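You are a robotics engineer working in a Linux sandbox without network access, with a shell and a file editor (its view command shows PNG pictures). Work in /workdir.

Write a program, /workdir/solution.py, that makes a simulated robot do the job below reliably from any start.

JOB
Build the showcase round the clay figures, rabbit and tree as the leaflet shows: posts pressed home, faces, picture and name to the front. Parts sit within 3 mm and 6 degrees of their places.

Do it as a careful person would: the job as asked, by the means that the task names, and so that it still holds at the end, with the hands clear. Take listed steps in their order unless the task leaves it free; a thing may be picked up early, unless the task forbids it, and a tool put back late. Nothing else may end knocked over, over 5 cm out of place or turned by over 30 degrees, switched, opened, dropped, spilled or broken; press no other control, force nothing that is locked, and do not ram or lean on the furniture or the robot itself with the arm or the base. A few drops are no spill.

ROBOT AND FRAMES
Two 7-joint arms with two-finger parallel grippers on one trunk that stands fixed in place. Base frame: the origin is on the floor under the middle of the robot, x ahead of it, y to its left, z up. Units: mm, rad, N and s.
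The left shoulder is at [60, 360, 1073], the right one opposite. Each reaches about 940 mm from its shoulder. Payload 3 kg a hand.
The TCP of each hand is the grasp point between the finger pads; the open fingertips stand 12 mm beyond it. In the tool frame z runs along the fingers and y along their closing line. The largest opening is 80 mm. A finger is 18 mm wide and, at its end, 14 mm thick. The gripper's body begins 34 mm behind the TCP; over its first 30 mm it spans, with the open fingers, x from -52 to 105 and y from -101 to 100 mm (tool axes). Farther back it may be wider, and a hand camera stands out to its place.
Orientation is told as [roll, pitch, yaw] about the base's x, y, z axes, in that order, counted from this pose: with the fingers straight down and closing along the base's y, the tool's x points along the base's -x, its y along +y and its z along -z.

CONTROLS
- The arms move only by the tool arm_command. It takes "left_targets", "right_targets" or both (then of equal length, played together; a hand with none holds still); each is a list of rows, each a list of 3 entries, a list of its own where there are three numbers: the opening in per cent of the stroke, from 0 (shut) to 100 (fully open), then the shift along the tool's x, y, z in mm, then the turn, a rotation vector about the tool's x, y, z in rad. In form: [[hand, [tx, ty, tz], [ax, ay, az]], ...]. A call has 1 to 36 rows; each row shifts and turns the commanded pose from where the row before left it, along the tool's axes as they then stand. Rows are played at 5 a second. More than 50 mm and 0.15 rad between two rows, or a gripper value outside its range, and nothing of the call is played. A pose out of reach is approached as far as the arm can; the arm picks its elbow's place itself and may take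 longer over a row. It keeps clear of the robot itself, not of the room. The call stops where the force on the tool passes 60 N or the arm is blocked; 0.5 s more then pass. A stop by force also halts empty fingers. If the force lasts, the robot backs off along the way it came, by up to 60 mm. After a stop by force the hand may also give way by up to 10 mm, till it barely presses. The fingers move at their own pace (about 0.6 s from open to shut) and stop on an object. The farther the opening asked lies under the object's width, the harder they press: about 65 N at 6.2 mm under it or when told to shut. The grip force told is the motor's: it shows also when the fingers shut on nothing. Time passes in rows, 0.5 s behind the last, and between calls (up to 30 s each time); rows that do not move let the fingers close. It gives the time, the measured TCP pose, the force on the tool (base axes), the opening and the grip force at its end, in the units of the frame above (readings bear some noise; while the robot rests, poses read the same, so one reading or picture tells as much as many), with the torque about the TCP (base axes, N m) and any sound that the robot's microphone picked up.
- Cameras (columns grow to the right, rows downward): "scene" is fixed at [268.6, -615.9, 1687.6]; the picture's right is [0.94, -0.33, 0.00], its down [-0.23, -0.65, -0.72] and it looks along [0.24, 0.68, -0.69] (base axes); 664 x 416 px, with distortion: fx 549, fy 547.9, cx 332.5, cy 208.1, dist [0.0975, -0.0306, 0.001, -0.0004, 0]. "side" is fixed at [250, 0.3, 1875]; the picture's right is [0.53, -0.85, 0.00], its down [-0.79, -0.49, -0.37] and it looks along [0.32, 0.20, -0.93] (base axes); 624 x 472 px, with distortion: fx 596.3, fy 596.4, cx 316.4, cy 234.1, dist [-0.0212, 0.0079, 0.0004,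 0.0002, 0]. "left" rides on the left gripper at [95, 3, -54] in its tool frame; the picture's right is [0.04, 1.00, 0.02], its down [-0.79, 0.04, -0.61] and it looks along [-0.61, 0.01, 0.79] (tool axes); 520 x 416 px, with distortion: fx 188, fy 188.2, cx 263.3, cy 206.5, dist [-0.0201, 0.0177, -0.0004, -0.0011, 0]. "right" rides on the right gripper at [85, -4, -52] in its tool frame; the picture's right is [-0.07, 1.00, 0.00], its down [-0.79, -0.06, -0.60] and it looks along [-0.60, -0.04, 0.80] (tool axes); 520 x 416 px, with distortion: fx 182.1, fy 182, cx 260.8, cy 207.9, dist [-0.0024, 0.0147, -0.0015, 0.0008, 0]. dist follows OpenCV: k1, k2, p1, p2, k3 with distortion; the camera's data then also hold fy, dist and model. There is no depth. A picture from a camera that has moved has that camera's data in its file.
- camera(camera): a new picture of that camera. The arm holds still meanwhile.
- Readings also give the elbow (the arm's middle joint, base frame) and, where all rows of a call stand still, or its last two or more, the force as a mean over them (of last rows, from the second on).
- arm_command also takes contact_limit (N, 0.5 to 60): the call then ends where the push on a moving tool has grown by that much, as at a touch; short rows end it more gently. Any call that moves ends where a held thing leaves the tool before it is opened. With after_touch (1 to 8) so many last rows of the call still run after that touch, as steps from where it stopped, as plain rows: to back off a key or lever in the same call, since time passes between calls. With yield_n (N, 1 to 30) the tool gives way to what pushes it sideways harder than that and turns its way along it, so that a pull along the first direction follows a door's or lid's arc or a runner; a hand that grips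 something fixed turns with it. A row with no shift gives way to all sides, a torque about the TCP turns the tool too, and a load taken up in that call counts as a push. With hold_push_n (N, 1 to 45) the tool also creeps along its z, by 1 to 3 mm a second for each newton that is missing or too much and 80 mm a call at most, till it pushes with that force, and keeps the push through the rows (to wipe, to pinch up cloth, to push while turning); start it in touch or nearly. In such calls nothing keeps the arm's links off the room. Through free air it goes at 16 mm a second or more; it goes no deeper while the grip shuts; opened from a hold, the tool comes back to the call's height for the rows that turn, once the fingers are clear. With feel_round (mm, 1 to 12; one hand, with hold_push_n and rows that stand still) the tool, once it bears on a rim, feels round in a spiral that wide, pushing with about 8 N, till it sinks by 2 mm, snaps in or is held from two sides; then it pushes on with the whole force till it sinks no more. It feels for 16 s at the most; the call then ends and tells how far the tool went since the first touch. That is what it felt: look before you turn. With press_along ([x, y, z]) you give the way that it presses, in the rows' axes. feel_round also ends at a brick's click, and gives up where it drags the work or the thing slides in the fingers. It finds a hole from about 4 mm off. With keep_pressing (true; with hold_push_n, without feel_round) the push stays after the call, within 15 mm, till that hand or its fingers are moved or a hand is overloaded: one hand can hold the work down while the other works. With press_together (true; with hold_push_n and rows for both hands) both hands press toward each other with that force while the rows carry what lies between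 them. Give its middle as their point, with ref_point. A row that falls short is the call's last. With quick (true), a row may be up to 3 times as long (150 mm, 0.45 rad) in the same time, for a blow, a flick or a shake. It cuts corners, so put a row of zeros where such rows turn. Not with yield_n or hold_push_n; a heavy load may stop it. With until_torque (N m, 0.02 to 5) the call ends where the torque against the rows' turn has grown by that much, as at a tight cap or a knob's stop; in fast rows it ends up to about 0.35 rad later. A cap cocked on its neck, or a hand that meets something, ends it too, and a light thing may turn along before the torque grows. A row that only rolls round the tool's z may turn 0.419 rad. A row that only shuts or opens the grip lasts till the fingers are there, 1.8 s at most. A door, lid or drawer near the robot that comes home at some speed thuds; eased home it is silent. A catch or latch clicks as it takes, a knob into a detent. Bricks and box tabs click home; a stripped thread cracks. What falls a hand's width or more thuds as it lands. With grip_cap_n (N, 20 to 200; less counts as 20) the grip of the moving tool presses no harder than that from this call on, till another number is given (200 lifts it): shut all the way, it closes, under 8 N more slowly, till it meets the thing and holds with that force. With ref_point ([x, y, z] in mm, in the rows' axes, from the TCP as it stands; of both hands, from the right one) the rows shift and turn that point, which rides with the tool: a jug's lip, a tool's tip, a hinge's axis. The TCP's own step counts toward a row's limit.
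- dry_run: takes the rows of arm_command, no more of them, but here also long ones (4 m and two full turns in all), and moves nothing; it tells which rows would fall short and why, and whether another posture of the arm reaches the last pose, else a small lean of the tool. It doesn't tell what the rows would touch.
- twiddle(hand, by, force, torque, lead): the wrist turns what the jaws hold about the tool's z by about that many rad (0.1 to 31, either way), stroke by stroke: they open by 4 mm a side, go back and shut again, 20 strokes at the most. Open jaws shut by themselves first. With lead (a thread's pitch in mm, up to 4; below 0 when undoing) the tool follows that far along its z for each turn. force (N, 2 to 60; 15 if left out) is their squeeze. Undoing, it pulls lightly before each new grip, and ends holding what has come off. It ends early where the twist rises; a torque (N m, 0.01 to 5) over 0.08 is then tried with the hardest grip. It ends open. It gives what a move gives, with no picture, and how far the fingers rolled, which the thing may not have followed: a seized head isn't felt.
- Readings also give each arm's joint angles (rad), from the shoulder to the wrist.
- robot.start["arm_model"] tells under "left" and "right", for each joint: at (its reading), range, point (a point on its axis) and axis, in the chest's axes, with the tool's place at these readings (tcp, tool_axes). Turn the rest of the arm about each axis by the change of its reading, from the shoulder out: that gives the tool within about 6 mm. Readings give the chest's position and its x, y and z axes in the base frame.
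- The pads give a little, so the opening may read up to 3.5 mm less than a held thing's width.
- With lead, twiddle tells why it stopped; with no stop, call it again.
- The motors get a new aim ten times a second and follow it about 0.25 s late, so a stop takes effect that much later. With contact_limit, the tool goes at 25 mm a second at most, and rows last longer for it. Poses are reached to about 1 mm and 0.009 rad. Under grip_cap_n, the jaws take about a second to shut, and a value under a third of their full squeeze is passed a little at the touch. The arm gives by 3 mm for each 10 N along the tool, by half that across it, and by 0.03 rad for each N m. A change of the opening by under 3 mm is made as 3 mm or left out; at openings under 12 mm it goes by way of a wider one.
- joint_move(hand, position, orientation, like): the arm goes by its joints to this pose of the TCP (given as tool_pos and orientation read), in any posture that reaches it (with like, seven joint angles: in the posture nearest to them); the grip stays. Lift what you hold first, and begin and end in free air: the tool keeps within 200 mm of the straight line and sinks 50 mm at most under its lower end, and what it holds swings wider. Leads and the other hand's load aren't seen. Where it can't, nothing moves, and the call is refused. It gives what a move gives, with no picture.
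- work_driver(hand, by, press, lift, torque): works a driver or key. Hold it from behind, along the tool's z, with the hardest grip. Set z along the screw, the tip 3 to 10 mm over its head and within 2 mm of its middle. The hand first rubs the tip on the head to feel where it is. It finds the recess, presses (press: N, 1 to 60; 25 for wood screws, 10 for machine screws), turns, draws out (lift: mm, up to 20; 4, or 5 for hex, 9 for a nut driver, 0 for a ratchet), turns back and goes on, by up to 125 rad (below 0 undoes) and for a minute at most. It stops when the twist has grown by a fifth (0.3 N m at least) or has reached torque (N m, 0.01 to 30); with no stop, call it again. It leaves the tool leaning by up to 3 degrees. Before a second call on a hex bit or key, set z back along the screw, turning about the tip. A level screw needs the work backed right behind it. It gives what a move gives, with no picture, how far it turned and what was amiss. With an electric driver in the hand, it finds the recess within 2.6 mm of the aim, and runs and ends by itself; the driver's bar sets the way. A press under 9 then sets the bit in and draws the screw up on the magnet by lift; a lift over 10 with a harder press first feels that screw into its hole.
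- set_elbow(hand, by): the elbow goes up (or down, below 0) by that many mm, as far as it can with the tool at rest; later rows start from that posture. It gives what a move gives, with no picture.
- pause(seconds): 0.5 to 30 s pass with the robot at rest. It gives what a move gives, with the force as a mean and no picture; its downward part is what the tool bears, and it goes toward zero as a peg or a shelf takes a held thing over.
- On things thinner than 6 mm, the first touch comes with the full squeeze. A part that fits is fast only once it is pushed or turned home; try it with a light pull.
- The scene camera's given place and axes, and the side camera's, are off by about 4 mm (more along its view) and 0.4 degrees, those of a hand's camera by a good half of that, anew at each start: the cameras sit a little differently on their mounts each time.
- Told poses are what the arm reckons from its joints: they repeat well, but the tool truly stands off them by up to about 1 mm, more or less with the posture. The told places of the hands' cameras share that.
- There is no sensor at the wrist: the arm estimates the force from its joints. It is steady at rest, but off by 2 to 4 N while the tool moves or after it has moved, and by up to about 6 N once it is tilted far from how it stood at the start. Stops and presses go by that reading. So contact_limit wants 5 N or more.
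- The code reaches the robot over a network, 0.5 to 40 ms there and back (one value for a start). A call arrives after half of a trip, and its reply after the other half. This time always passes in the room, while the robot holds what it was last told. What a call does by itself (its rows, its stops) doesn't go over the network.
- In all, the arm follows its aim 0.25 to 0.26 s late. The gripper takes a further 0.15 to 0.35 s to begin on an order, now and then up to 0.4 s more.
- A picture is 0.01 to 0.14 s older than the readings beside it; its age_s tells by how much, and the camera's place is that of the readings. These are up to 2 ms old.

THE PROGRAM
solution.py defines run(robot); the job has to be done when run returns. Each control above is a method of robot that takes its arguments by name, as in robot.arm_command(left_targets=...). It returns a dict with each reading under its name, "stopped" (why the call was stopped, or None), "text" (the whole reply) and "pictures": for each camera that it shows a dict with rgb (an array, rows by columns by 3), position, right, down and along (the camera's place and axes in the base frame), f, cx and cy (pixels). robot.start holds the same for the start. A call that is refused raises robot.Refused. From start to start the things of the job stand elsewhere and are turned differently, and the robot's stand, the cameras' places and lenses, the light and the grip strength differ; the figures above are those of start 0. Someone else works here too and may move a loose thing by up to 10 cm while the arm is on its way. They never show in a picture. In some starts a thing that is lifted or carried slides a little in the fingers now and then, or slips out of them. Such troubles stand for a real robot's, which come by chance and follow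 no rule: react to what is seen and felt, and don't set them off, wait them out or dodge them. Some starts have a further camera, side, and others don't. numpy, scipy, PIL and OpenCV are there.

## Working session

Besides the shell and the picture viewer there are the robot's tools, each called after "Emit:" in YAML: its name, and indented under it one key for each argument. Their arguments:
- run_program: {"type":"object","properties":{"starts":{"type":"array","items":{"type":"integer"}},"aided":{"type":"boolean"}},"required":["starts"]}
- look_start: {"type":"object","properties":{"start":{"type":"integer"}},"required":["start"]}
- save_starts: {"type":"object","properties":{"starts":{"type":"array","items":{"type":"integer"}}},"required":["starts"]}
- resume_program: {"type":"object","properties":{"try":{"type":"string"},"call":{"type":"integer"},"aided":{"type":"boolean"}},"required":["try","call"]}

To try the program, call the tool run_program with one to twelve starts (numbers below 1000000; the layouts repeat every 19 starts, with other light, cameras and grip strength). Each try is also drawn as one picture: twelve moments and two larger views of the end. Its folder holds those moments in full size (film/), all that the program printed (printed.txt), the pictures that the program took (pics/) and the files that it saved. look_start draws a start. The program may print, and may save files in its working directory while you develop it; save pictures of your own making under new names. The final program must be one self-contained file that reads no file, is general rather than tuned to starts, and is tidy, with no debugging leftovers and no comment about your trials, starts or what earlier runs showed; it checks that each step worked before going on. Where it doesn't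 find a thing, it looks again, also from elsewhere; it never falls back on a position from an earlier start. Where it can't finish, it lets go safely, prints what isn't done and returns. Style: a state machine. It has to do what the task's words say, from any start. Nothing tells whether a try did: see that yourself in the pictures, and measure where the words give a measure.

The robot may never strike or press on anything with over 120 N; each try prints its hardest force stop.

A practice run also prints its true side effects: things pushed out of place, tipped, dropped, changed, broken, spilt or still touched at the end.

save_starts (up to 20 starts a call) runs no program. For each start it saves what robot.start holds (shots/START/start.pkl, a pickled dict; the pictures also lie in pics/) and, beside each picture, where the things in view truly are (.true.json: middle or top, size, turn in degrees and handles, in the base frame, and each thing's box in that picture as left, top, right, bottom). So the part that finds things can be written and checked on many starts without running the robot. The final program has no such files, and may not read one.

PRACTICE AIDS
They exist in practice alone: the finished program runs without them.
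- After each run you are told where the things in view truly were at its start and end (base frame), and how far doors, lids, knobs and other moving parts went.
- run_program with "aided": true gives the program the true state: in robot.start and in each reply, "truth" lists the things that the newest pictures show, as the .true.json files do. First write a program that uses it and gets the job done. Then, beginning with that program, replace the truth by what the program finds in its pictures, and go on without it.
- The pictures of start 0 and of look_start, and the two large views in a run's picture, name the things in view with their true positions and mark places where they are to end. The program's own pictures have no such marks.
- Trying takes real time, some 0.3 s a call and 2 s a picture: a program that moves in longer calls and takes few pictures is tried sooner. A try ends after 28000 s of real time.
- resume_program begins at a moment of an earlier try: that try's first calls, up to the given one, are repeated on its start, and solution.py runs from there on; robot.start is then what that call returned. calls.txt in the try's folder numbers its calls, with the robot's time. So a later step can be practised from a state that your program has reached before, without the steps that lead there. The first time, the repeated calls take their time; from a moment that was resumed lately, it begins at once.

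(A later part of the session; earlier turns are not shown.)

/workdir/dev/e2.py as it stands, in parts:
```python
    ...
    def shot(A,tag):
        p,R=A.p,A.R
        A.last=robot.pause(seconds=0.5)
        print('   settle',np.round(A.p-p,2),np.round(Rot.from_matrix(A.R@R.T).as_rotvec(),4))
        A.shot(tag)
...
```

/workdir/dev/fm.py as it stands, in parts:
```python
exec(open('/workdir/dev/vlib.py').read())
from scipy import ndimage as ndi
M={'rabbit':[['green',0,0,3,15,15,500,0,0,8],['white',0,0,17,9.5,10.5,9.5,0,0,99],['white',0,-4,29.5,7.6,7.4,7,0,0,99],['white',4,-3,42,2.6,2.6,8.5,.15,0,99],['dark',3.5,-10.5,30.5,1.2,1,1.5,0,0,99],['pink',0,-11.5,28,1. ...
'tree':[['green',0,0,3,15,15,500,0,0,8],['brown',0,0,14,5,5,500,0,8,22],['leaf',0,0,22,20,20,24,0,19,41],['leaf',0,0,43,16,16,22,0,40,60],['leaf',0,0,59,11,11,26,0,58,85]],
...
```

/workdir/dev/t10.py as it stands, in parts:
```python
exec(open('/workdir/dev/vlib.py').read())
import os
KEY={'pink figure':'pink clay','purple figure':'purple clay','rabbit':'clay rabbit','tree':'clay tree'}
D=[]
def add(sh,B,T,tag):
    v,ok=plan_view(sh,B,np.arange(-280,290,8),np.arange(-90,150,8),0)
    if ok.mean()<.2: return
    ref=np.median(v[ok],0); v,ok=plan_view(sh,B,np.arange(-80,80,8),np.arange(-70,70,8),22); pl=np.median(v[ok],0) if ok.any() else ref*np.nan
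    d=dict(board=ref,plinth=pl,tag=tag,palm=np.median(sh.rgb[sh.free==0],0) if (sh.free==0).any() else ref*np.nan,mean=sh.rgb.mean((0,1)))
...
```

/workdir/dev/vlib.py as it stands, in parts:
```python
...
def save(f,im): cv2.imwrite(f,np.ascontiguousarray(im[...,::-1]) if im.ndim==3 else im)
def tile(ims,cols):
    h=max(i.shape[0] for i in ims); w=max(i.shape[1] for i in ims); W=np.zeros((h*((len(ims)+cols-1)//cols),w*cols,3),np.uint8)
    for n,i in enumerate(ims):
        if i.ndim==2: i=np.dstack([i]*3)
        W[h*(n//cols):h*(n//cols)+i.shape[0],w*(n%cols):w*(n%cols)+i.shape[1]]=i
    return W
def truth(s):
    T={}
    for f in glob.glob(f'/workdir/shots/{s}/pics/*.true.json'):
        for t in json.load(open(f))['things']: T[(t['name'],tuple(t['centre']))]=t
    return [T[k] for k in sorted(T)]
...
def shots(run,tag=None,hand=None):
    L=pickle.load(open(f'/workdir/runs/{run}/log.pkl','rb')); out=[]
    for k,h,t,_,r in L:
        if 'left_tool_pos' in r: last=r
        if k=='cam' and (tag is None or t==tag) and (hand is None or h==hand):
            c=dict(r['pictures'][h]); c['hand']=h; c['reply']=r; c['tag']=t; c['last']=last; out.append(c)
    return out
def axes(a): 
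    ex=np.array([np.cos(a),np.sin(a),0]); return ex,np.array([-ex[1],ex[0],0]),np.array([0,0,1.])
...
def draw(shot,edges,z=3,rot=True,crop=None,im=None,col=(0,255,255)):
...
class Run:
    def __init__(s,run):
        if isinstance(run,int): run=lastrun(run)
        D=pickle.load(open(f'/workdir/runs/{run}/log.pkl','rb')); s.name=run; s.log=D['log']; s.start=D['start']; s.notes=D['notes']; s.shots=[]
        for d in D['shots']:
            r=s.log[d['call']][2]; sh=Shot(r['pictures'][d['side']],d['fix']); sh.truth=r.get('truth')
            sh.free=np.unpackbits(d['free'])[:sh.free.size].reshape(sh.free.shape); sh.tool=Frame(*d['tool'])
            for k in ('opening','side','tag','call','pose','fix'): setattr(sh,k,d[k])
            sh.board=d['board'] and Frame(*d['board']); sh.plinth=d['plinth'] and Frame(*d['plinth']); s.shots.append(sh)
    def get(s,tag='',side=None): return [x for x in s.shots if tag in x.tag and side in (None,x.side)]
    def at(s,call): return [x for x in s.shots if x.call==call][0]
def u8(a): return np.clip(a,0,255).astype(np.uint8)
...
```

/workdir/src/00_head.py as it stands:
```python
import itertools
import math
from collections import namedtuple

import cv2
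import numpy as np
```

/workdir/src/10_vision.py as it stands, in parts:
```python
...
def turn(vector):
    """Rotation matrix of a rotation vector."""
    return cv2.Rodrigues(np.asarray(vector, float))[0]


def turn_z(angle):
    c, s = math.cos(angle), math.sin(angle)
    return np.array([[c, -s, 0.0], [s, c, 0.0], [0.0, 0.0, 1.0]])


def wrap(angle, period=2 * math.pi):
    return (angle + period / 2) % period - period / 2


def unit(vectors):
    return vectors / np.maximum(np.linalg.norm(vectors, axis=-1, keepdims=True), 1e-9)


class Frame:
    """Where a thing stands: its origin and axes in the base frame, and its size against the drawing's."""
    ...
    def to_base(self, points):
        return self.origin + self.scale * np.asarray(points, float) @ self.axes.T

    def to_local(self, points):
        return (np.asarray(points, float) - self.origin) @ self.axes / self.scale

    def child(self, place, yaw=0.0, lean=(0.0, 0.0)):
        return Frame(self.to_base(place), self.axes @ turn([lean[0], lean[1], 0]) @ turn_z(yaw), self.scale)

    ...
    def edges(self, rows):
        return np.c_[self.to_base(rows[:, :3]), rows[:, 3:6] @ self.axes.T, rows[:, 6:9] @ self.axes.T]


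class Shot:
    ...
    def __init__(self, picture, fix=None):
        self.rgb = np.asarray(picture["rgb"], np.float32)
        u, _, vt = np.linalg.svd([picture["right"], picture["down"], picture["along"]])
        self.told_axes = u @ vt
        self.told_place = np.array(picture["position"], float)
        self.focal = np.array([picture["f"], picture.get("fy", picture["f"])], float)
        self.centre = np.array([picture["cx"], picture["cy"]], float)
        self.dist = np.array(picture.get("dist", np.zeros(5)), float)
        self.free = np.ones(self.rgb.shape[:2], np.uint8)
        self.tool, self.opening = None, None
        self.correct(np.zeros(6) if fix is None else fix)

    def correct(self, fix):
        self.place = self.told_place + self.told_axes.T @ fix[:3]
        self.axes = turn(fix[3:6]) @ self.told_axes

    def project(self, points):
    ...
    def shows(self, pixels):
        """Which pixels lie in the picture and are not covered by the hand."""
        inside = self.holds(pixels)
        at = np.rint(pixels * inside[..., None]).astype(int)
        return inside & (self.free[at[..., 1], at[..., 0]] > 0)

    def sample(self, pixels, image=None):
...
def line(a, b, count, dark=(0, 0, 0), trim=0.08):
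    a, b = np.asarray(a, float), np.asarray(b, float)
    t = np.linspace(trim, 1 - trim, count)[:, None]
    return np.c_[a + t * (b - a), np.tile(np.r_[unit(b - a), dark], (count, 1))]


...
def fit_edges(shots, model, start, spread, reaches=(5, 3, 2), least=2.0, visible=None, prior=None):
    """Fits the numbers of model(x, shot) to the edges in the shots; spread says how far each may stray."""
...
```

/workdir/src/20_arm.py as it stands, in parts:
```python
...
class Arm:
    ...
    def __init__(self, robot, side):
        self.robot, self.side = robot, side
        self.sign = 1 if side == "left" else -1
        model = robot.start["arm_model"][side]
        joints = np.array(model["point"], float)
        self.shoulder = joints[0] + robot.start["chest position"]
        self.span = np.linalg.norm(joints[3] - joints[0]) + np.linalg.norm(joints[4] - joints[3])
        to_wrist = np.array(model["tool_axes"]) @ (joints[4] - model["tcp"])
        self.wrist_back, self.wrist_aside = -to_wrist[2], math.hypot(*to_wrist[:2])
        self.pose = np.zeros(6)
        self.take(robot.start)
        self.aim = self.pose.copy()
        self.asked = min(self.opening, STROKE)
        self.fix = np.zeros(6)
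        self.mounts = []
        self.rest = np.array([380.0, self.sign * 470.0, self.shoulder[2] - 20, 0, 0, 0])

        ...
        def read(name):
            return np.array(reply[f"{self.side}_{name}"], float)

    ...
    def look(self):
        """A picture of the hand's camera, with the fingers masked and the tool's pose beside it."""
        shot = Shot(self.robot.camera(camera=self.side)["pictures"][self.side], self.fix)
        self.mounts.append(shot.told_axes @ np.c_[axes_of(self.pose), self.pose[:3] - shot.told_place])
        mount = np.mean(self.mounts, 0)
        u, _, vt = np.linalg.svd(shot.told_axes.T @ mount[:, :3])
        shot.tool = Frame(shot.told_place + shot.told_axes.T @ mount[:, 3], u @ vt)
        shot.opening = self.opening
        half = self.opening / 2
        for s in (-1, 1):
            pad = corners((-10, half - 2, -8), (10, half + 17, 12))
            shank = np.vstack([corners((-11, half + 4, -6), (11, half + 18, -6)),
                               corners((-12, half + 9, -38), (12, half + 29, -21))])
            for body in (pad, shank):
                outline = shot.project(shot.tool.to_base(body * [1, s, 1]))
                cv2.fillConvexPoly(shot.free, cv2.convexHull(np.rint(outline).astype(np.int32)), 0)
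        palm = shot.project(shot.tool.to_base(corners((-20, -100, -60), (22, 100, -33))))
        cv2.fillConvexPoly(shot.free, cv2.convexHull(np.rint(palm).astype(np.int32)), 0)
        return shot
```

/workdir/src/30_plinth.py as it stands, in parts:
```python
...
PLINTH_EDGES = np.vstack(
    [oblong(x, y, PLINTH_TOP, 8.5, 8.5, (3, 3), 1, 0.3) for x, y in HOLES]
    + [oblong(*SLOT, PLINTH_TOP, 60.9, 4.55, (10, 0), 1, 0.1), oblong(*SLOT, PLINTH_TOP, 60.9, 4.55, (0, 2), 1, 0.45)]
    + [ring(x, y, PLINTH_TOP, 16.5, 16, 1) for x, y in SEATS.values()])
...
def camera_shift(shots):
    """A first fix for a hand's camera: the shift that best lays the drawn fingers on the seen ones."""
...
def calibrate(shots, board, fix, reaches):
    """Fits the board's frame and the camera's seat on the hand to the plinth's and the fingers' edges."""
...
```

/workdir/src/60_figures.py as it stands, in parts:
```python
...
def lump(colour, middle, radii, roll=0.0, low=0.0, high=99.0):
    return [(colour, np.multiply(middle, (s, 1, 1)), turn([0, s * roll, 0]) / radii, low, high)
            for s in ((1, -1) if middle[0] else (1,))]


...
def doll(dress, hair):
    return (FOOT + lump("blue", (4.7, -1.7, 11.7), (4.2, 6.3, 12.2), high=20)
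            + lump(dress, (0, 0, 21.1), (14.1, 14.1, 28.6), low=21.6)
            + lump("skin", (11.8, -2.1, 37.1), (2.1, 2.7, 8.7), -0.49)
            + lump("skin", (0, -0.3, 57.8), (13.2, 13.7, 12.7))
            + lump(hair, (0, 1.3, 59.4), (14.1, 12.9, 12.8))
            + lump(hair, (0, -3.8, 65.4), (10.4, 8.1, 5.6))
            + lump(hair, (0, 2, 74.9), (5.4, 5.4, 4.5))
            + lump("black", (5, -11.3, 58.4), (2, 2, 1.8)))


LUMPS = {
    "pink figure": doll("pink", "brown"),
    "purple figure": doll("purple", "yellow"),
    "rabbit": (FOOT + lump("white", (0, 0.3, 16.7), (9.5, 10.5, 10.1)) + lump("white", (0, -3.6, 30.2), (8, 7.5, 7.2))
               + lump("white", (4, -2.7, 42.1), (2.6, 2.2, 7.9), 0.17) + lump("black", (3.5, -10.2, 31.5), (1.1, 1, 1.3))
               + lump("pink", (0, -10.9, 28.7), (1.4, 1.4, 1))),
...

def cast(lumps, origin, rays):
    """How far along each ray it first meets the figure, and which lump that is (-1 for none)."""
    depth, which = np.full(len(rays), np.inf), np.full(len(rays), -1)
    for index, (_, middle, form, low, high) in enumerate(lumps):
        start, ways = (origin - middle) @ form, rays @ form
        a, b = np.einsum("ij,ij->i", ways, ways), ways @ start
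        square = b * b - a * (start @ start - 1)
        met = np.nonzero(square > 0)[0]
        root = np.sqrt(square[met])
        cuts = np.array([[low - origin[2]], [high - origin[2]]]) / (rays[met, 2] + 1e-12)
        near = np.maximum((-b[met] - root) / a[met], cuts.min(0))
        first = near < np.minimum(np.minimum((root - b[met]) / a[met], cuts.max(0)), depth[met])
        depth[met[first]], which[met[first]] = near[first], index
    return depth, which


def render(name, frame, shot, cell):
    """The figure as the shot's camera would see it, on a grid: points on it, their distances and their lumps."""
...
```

```bash
cd /workdir && export OMP_NUM_THREADS=1 && python - <<'EOF'
p='/workdir/src/60_figures.py'; s=open(p).read()
s=s.replace('''            + lump(hair, (0, -3.8, 65.4), (10.4, 8.1, 5.6))
''','''            + lump(hair, (0, -3.3, 65.4), (10.8, 8.7, 5.7))
            + lump(hair, (11.1, -1.1, 56.8), (3.2, 5.5, 5.5), 0.12)
''').replace("(0, 0, 21.1), (14.1, 14.1, 28.6), low=21.6","(0, 0, 22.3), (14.1, 14.1, 26.2), low=21.7")
s=s.replace('''def cast(lumps''','''# Each colour's tint against the room's mean, and how far it may stray.
COLOURS = {"grass": ((-0.35, -0.2, -0.57), (0.11, 0.1, 0.3)), "fir": ((-0.53, -0.03, -0.63), (0.11, 0.08, 0.28)),
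           "pink": ((0.35, 0.04, -0.12), (0.09, 0.08, 0.3)), "purple": ((0.13, 0.42, -0.2), (0.07, 0.12, 0.3)),
           "brown": ((0.27, -0.23, -0.66), (0.07, 0.09, 0.25)), "yellow": ((0.08, -0.6, 0.0), (0.06, 0.15, 0.25)),
           "white": ((-0.05, 0.1, 0.17), (0.05, 0.07, 0.28)), "skin": ((0.13, -0.09, 0.0), (0.07, 0.08, 0.28)),
           "blue": ((-0.34, 0.4, -0.7), (0.11, 0.15, 0.3)), "black": ((0.0, 0.05, -0.9), (0.1, 0.1, 0.35)),
           "brass": ((0.15, -0.7, -0.2), (0.1, 0.17, 0.35))}


def tint(rgb):
    """Colours as red against green, blue against yellow and brightness, each as a logarithm."""
    mix = np.array([[1, -0.5, 1 / 3], [-1, -0.5, 1 / 3], [0, 1, 1 / 3]], np.float32)
    return np.log(np.maximum(rgb, 0) + 10) @ mix


def likeness(shot, colour):
    """For each pixel, the log odds that it shows this colour rather than anything else in the picture."""
    if not shot.maps:
        tints = tint(cv2.GaussianBlur(shot.rgb, (0, 0), 0.6)) - tint(shot.tone)
        cells = np.clip(tints / (0.04, 0.04, 0.1) + 30.5, 0, 60).astype(int)
        index = np.ravel_multi_index(tuple(cells.T), (61, 61, 61)).T
        counts = ndimage.gaussian_filter(np.bincount(index.ravel(), minlength=61 ** 3).reshape(61, 61, 61) / index.size, 1.1)
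        shot.maps.update(tints=tints, density=counts.ravel()[index] / (0.04 * 0.04 * 0.1) + 1.0)
    if colour not in shot.maps:
        mean, spread = np.array(COLOURS[colour])
        distance = np.sum(((shot.maps["tints"] - mean) / spread) ** 2, 2)
        odds = 0.08 / spread.prod() * (1 + distance / 8) ** -5.5 / shot.maps["density"]
        shot.maps[colour] = np.log(0.2 + odds / (1 + odds / 8)).astype(np.float32)
    return shot.maps[colour]


def cast(lumps''')
s+='''

def figure_odds(name, frame, shot, shifts, cell):
    """How well the picture's colours agree with the figure at each shift from the frame, and how much of it shows."""
    points, _, which = render(name, frame, shot, cell)
    colours = np.array([part[0] for part in LUMPS[name]])[which]
    odds, shown = 0, 0
    for colour in set(colours[which >= 0]):
        pixels = shot.project(frame.to_base(points[(which >= 0) & (colours == colour)]) + shifts[:, None])
        seen = shot.shows(pixels)
        odds, shown = odds + np.sum(shot.sample(pixels, likeness(shot, colour)) * seen, 1), shown + seen.sum(1)
    return odds * cell ** 2, shown * cell ** 2


def level_shifts(reach, step):
    steps = np.arange(-reach, reach + step / 2, step)
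    return np.array([(x, y, 0) for x in steps for y in steps])


def search_figure(name, board, shots):
    """Searches the board and the table round it for a standing figure: its score and frame."""
    best, shifts = (-math.inf, None), level_shifts(28, 4)
    for x, y in itertools.product(range(-330, 331, 60), range(-150, 151, 60)):
        places = shifts + (x, y, 0)
        places[:, 2] = np.where(np.all(np.abs(places[:, :2] - (5, 30)) < (292, 127), 1), 0, -12)
        frame = board.child((x, y, 0))
        ways = board.to_base(places) - frame.origin
        odds, shown = np.sum([figure_odds(name, frame, shot, ways, 4.0) for shot in shots], 0)
        score = odds / (shown + 600)
        if score.max() > best[0]:
            best = (score.max(), board.child(places[np.argmax(score)]))
    return best


def outline(name, frame, shot):
    """The figure's edge model as the shot's camera would see it, in the figure's axes."""
    points, depth, which = render(name, frame, shot, 0.3)
    colours = [part[0] for part in LUMPS[name]]
    label = np.array([colours.index(colour) for colour in colours] + [-1])[which]
    right, down = unit(points[0, 1] - points[0, 0]), unit(points[1, 0] - points[0, 0])
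    rows = [np.zeros((0, 9))]
    for index in set(label[label >= 0]):
        black = colours[index] == "black"
        inside = label == index
        slope_down, slope_right = np.gradient(cv2.GaussianBlur(inside.astype(np.float32), (0, 0), 2.0))
        for step in ((0, 1), (1, 0), (0, -1), (-1, 0)):
            front = inside & ~np.roll(inside, step, (0, 1)) & (black | (depth < np.roll(depth, step, (0, 1))))
            front &= (points[..., 2] > 5.5) & ((np.abs(slope_right) > np.abs(slope_down)) == (step[0] == 0))
            at = tuple(np.array(np.nonzero(front))[:, 1::2 if black else 6])
            inward = unit(np.outer(slope_right[at], right) + np.outer(slope_down[at], down))
            along = np.cross(inward, np.cross(right, down))
            rows.append(np.c_[points[at] - 0.15 * (step[0] * down + step[1] * right), along, inward * black])
    return np.vstack(rows)


def fit_figure(name, frame, shots, spread=(3, 3, 0.3, 0.15, 0.002, 0.002), reaches=(4, 3, 2)):
    """Fits the figure's place, facing and lean to its edges in the shots: its frame and the fit."""
    def moved(x):
        return Frame(frame.origin + x[:3], turn([x[4], x[5], 0]) @ frame.axes @ turn_z(x[3]), frame.scale)

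    x = np.zeros(6)
    for reach in reaches:
        outlines = {shot: outline(name, moved(x), shot) for shot in shots}
        fit = fit_edges(shots, lambda v, shot: moved(v).edges(outlines[shot]), x, spread, (reach,), prior=np.zeros(6))
        x = fit.x
    return moved(x), fit


def match_figure(name, frame, shots, reach=4.0, turns=24):
    """The place near the frame and the facing at which the colours agree best: the score and that frame."""
    shifts, best = level_shifts(reach, 1.0), (-math.inf,)
    for step in range(turns):
        turned = frame.child((0, 0, 0), step * 2 * math.pi / turns)
        odds, shown = np.sum([figure_odds(name, turned, shot, shifts, 1.0) for shot in shots], 0)
        at = np.argmax(odds)
        if odds[at] > best[0]:
            best = (odds[at], odds[at] / (shown[at] + 200), Frame(turned.origin + shifts[at], turned.axes, turned.scale))
    return best[1:]
'''
open(p,'w').write(s)
p='/workdir/src/10_vision.py'; s=open(p).read()
s=s.replace("        self.tool, self.opening = None, None\n","        self.tool, self.opening, self.tone, self.maps = None, None, None, {}\n"); open(p,'w').write(s)
p='/workdir/src/20_arm.py'; s=open(p).read()
s=s.replace("        self.mounts = []\n","        self.mounts, self.tones = [], []\n").replace("        shot.opening = self.opening\n","        self.tones.append(shot.rgb.mean((0, 1)))\n        shot.opening, shot.tone = self.opening, np.mean(self.tones[:2], 0)\n"); open(p,'w').write(s)
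p='/workdir/src/00_head.py'; s=open(p).read(); open(p,'w').write(s+"from scipy import ndimage\n")
p='/workdir/dev/vlib.py'; s=open(p).read()
s=s.replace("s.shots.append(sh)\n","s.shots.append(sh)\n        for sh in s.shots: sh.tone=np.mean([x.rgb.mean((0,1)) for x in s.get('',sh.side)[:2]],0)\n")
s+='''
KEY={'pink figure':'pink clay','purple figure':'purple clay','rabbit':'clay rabbit','tree':'clay tree'}
def tframe(T,name,k):
    t=[t for t in T if KEY.get(name,name) in t['name']][0]; return Frame([*t['centre'][:2],t['foot_top_z'][0]],turn_z(np.radians(t['yaw'])),k)
import time
'''
open(p,'w').write(s)
EOF
cat > dev/t11.py <<'EOF'
exec(open('/workdir/dev/vlib.py').read())
for s in map(int,sys.argv[1:]):
    R=Run(f'005_start{s}'); S=R.get('left'); B=S[0].board
    for name in KEY:
        T=tframe(truth(s),name,B.scale); t0=time.time()
        sc,F=search_figure(name,B,S[:2]); t1=time.time()
        o='%d %-13s sc %.2f %s'%(s,name,sc,(F.origin-T.origin)[:2].round(1))
        V=sorted([x for x in S if x.shows(x.project(T.to_base([[0,0,0],[0,0,50]]))).all()],key=lambda x:np.linalg.norm(x.place-T.origin))[:3]
        sc,F=match_figure(name,F,V,turns=1 if name=='tree' else 24); t2=time.time(); o+=' | %.2f %s %.0f'%(sc,(F.origin-T.origin)[:2].round(1),np.degrees(wrap(F.yaw-T.yaw)))
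        F,fit=fit_figure(name,F,V); o+=' | %s %.1f sh %.2f sp %.1f'%((F.origin-T.origin)[:2].round(1),np.degrees(wrap(F.yaw-T.yaw)),fit.share,np.degrees(fit.spread[3]))
        print(o,'cpu %.1f %.1f %.1f'%(t1-t0,t2-t1,time.time()-t2))
EOF
python dev/t11.py 15 16 > /tmp/a & python dev/t11.py 9 12; wait; cat /tmp/a
```

```text
9 pink figure   sc 0.51 [-1.1 -0.7] | 0.86 [-0.1 -0.7] 8 | [-0.9 -0.5] 1.5 sh 0.80 sp 0.6 cpu 0.5 0.9 0.2
9 purple figure sc 0.55 [-1.4  1.6] | 0.96 [-0.4 -0.4] 7 | [-0.8  0. ] 0.3 sh 0.76 sp 0.5 cpu 0.4 0.8 0.2
9 rabbit        sc 0.70 [2.2 1.2] | 0.87 [-0.8  1.2] 7 | [-0.4  1.2] -0.7 sh 0.76 sp 1.4 cpu 0.2 0.5 0.1
9 tree          sc 0.88 [-0.4  1.9] | 0.85 [-0.4 -0.1] -145 | [0.1 0.1] -140.4 sh 0.50 sp 4.6 cpu 0.4 0.1 0.1
12 pink figure   sc 0.62 [-0.9  0.2] | 1.00 [ 0.1 -0.8] -5 | [-0.   0.1] -1.3 sh 0.65 sp 1.1 cpu 0.5 1.0 0.2
12 purple figure sc 0.51 [ 0.3 -0.1] | 1.09 [-0.7  0.9] -2 | [-0.4  0.4] -0.1 sh 0.73 sp 0.8 cpu 0.4 0.7 0.2
12 rabbit        sc 0.10 [1.4 2.5] | 0.72 [0.4 0.5] 9 | [0.6 0.1] -0.2 sh 0.79 sp 1.3 cpu 0.2 0.5 0.1
12 tree          sc 0.79 [0.5 0.8] | 0.93 [-0.5  0.8] 105 | [-0.8  0.6] 105.8 sh 0.55 sp 4.4 cpu 0.4 0.1 0.1
15 pink figure   sc 0.70 [-1.9  1.4] | 1.22 [ 0.1 -0.6] 2 | [ 0.5 -0.1] -0.2 sh 0.83 sp 0.7 cpu 0.5 0.8 0.2
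15 purple figure sc 0.67 [-0.4  1.2] | 1.29 [-0.4  0.2] -8 | [-0.1  0.5] -1.6 sh 0.71 sp 0.8 cpu 0.4 0.9 0.2
15 rabbit        sc 0.28 [2.7 2. ] | 0.82 [0.7 0. ] -3 | [ 0.5 -0.3] 0.5 sh 0.74 sp 1.0 cpu 0.2 0.4 0.1
15 tree          sc 0.99 [-0.3  1.1] | 1.18 [-0.3  1.1] 78 | [0.3 0.7] 79.5 sh 0.56 sp 4.9 cpu 0.4 0.1 0.1
16 pink figure   sc 0.22 [-1.5  1.3] | 0.91 [-0.5  0.3] 2 | [-0.5 -0.2] 0.6 sh 0.76 sp 0.8 cpu 0.5 0.8 0.2
16 purple figure sc 0.50 [-0.8 -2.3] | 0.90 [-0.8 -1.3] -2 | [-0.2 -1.1] 0.8 sh 0.76 sp 0.8 cpu 0.4 0.9 0.2
16 rabbit        sc 0.41 [-1.  -0.4] | 0.96 [-1.  -0.4] -2 | [-0.8 -0.8] -0.2 sh 0.84 sp 1.2 cpu 0.2 0.4 0.1
16 tree          sc 0.69 [-3.2 -0.2] | 0.70 [-1.2 -1.2] -133 | [-1.6 -0.4] -132.5 sh 0.60 sp 3.8 cpu 0.4 0.1 0.1
```

```bash
cd /workdir && export OMP_NUM_THREADS=1
cat > src/62_parts.py <<'EOF'


# ---------------------------------------------------------------- seeing the case's parts

# Each part's edge model is a function of where the camera is in the part's axes.


def plinth_edges(eye):
    return PLINTH_EDGES


def post_edges(eye):
    """A post's origin is at its shoulder, over the 10 mm tenon."""
    rows = []
    for quarter in range(4):
        side = Frame(np.zeros(3), turn_z(quarter * math.pi / 2))
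        x, y, _ = side.to_local(eye)
        face = [line((2 * s, -8, 100), (8 * s, -8, 100), 2, trim=0.35) for s in (-1, 1)]
        for s in (-1, 1):
            if -y - 8 > 0.4 * abs(x):
                face += [line((2 * s, -8, 0), (2 * s, -8, 100), 12, (-s, 0, 0), 0.04),
                         line((2 * s, -8, 0), (8 * s, -8, 0), 2, trim=0.4)]
            if y < -8 and s * x < 8:
                face.append(line((8 * s, -8, 0), (8 * s, -8, 100), 12, trim=0.04))
        rows.append(side.edges(np.vstack(face)))
    return np.vstack(rows)


def nudged(frame, x, pivot=0.0):
    """The frame shifted along its axes, turned about its z and leant about a point on its z."""
    return frame.child((x[0], x[1], x[2] + pivot), x[3], x[4:6]).child((0, 0, -pivot))


def fit_part(edges_for, frame, shots, spread, reaches=(5, 3, 2), pivot=0.0, least=2.0):
    """Fits a part's pose to its edges in the shots: its frame and the fit."""
    edges = {shot: edges_for(frame.to_local(shot.place)) for shot in shots}
    fit = fit_edges(shots, lambda x, shot: nudged(frame, x, pivot).edges(edges[shot]), np.zeros(6), spread, reaches, least)
    return nudged(frame, fit.x, pivot), fit


def edge_score(edges_for, frame, shots, shifts):
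    """How clearly the part's edges show at each shift from the frame, from 0 to 1."""
    total, count = 0, 12
    for shot in shots:
        edges = frame.edges(edges_for(frame.to_local(shot.place)))
        at = shot.project(edges[:, :3])
        along = unit(shot.project(edges[:, :3] + edges[:, 3:6]) - at)
        across = np.c_[-along[:, 1], along[:, 0]]
        sign = np.sign(np.round(np.sum((shot.project(edges[:, :3] + edges[:, 6:9]) - at) * across, 1), 3))
        pixels = shot.project(edges[:, :3] + shifts[:, None])
        light = np.log(cv2.GaussianBlur(shot.rgb, (0, 0), 0.7) + 20)
        step = shot.sample(pixels - 1.3 * across, light) - shot.sample(pixels + 1.3 * across, light)
        step = np.where(sign == 0, np.sqrt(np.mean(step ** 2, 2)), sign * step.mean(2))
        seen = shot.shows(pixels)
        total, count = total + np.sum(step / (np.abs(step) + 0.12) * seen, 1), count + seen.sum(1)
    return total / count
EOF
cat > dev/t12.py <<'EOF'
exec(open('/workdir/dev/vlib.py').read())
ims=[];maps=[]
for s in (15,16,9,12):
    R=Run(f'005_start{s}'); S0=R.get('survey','right'); B,fx,_=calibrate(S0,R.get('right')[0].board,camera_shift(S0[:2]),(6,4,3,2,2))
    S=R.get('right')
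    for sh in S: sh.correct(fx)
    sf=level_shifts(18.75,1.5); M=[]
    for y in (173,134,95,56):
        M.append(np.hstack([edge_score(post_edges,B.child((x,y,14)),S[:2],B.to_base(sf)-B.origin).reshape(26,26).T[::-1] for x in range(80,330,39)]))
    M=np.vstack(M); maps.append(cv2.resize(u8(M*400),None,fx=2,fy=2)); pk=np.sort(M[M==ndimage.maximum_filter(M,21)])[::-1]; print(s,pk[:8])
    for t in [t for t in truth(s) if 'post' in t['name']]:
        T=Frame(np.array(t['centre'])-[0,0,49*B.scale],turn_z(np.radians(t['yaw'])),B.scale); l=B.to_local(T.origin)
        F=B.child((136+46*round((l[0]-136)/46),134,14))
        F,fit=fit_part(post_edges,F,S[1:3],(2,2,1,.1,.02,.02),pivot=50)
        print('   ',B.to_local(F.origin),l,'%.1f %.1f'%(np.degrees(wrap(F.yaw-B.yaw,np.pi/2)),np.degrees(wrap(T.yaw-B.yaw,np.pi/2))),np.degrees(fit.x[4:]),t['tilt'],'%.2f'%fit.share)
    ims.append(draw(S[1],F.edges(post_edges(F.to_local(S[1].place))),3,crop=15))
save('v/a.png',tile(ims+maps,4))
EOF
python dev/t12.py
```

```text
15 [0.64 0.64 0.62 0.61 0.43 0.4  0.32 0.32]
    [273.13 135.4   14.17] [272.81 134.53  14.16] -0.4 0.1 [ 0.21 -0.  ] 0 0.88
    [227.36 134.73  14.33] [226.79 134.95  14.16] 0.7 0.1 [-0.06 -0.08] 0 0.88
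    [180.83 135.06  14.06] [180.81 134.4   14.17] 5.6 2.1 [0.27 0.17] 0 0.80
    [135.33 135.38  14.4 ] [134.79 134.83  14.17] 1.7 2.1 [0.32 0.13] 0 0.88
16 [0.65 0.64 0.63 0.62 0.46 0.37 0.34 0.3 ]
    [135.13 134.74  14.19] [135.17 134.94  14.13] 5.1 5.0 [-0.06 -0.18] 0 0.86
    [180.95 135.08  14.1 ] [181.13 134.68  14.14] -4.6 -5.0 [ 0.21 -0.03] 0 0.91
    [226.87 134.68  14.16] [227.09 134.42  14.15] 6.2 6.0 [0.04 0.13] 0 0.95
    [272.93 135.02  13.96] [273.05 134.15  14.16] -0.0 0.0 [0.21 0.02] 0 0.89
9 [0.71 0.65 0.65 0.62 0.49 0.41 0.38 0.35]
    [135.55 135.27  14.1 ] [135.58 135.86  13.5 ] -0.6 0.0 [-0.08  0.01] 0 0.82
    [181.41 135.35  13.84] [181.12 135.38  13.51] -0.6 0.0 [-0.06  0.04] 0 0.89
    [227.36 135.32  14.02] [226.9  135.95  13.52] 7.2 8.0 [-0.07  0.08] 0 0.91
    [273.13 135.68  13.36] [273.49 135.22  13.53] -0.3 0.0 [0.02 0.19] 0 0.95
12 [0.65 0.62 0.61 0.59 0.43 0.41 0.4  0.33]
    [274.   135.85  13.22] [273.22 135.8   14.07] -0.0 0.5 [ 0.13 -0.01] 0 0.93
    [227.86 135.47  13.82] [227.1  135.87  14.08] 0.3 0.5 [0.18 0.16] 0 0.91
    [182.07 135.28  13.77] [180.98 135.93  14.08] -0.1 0.5 [-0.02 -0.05] 0 0.84
    [135.9  135.37  14.06] [134.86 136.    14.09] -1.5 -1.5 [0.09 0.11] 0 0.83
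```

View /workdir/v/a.png

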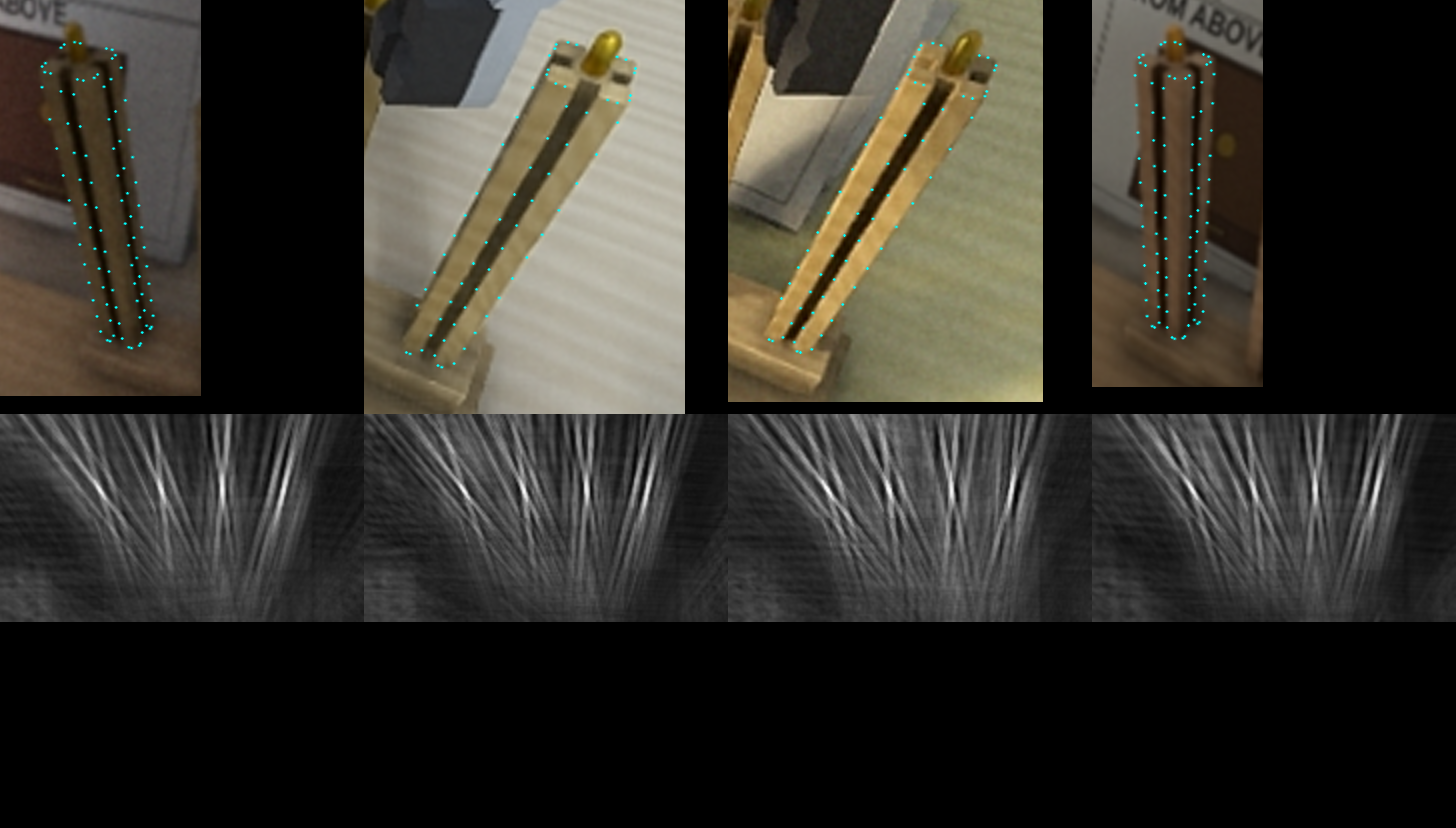

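```bash
cd /workdir && ls -la . src dev && cat build.sh && wc -l src/*
```

```text
.:
total 96
drwxr-xr-x 10 agent agent  4096 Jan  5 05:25 .
drwxr-xr-x 22 root  root   4096 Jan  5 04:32 ..
drwxr-xr-x  2 agent agent  4096 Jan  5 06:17 __pycache__
-rwxr-xr-x  1 agent agent   275 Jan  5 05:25 build.sh
drwxr-xr-x  2 agent agent  4096 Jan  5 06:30 dev
-rw-r--r--  1 agent agent   819 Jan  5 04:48 mont.py
drwxr-xr-x  2 agent agent  4096 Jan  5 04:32 pics
drwxr-xr-x 15 agent agent  4096 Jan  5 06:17 runs
drwxr-xr-x 71 agent agent  4096 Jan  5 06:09 shots
-rw-r--r--  1 agent agent 34991 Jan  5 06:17 solution.py
drwxr-xr-x  2 agent agent  4096 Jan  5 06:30 src
drwxr-xr-x  3 agent agent  4096 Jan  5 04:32 start0
-rw-r--r--  1 agent agent   626 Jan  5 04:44 summ.py
-rw-r--r--  1 agent agent   995 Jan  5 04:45 summ2.py
drwxr-xr-x  2 agent agent  4096 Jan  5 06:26 v

dev:
total 412
drwxr-xr-x  2 agent agent   4096 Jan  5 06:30 .
drwxr-xr-x 10 agent agent   4096 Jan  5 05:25 ..
-rw-r--r--  1 agent agent   1903 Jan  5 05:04 cal.pkl
-rw-r--r--  1 agent agent   1213 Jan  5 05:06 cal2.pkl
-rw-r--r--  1 agent agent    973 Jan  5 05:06 cal3.pkl
-rw-r--r--  1 agent agent 262959 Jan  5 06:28 col.pkl
-rw-r--r--  1 agent agent   1527 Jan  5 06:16 common.py
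-rw-r--r--  1 agent agent   1723 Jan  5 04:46 e1.py
-rw-r--r--  1 agent agent   3139 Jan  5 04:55 e2.py
-rw-r--r--  1 agent agent   1768 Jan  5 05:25 e3.py
-rw-r--r--  1 agent agent   2606 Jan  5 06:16 e4.py
-rw-r--r--  1 agent agent   5527 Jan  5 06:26 fm.py
-rw-r--r--  1 agent agent   1190 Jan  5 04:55 frames.py
-rw-r--r--  1 agent agent   1353 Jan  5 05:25 log.py
-rw-r--r--  1 agent agent   1476 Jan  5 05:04 m1.py
-rw-r--r--  1 agent agent   1750 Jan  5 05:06 m2.py
-rw-r--r--  1 agent agent   1003 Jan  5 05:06 m3.py
-rw-r--r--  1 agent agent    844 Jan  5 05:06 m4.py
-rw-r--r--  1 agent agent   1205 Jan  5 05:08 m5.py
-rw-r--r--  1 agent agent    717 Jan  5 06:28 m_doll.pkl
-rw-r--r--  1 agent agent    386 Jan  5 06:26 m_rabbit.pkl
-rw-r--r--  1 agent agent    281 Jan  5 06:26 m_tree.pkl
-rw-r--r--  1 agent agent    361 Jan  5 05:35 show.py
-rw-r--r--  1 agent agent    497 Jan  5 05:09 t1.py
-rw-r--r--  1 agent agent   2202 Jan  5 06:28 t10.py
-rw-r--r--  1 agent agent    895 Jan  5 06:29 t11.py
-rw-r--r--  1 agent agent   1226 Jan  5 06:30 t12.py
-rw-r--r--  1 agent agent    428 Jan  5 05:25 t2.py
-rw-r--r--  1 agent agent    391 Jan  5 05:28 t3.py
-rw-r--r--  1 agent agent   1500 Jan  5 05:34 t4.py
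-rw-r--r--  1 agent agent    361 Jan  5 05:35 t5.py
-rw-r--r--  1 agent agent    795 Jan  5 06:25 t6.py
-rw-r--r--  1 agent agent    872 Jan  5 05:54 t7.py
-rw-r--r--  1 agent agent    881 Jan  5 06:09 t8.py
-rw-r--r--  1 agent agent   1791 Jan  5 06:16 t9.py
-rw-r--r--  1 agent agent   6283 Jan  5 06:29 vlib.py
-rw-r--r--  1 agent agent   2053 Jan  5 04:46 xlib.py

src:
total 72
drwxr-xr-x  2 agent agent 4096 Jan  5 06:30 .
drwxr-xr-x 10 agent agent 4096 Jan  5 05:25 ..
-rw-r--r--  1 agent agent  123 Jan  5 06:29 00_head.py
-rw-r--r--  1 agent agent 8745 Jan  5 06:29 10_vision.py
-rw-r--r--  1 agent agent 8507 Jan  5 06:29 20_arm.py
-rw-r--r--  1 agent agent 5483 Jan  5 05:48 30_plinth.py
-rw-r--r--  1 agent agent 1972 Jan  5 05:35 40_survey.py
-rw-r--r--  1 agent agent 4837 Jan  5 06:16 50_plan.py
-rw-r--r--  1 agent agent 9524 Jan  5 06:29 60_figures.py
-rw-r--r--  1 agent agent 2603 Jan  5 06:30 62_parts.py
#!/bin/bash
# build.sh            -> final program;  build.sh dev/x.py ... -> with logging and extra files
cd /workdir
if [ $# -eq 0 ]; then cat src/*.py > solution.py; else cat src/*.py "$@" dev/log.py > solution.py; fi
python -m py_compile solution.py && wc -l solution.py
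    9 src/00_head.py
  188 src/10_vision.py
  192 src/20_arm.py
  109 src/30_plinth.py
   45 src/40_survey.py
   95 src/50_plan.py
  176 src/60_figures.py
   56 src/62_parts.py
  870 total
```

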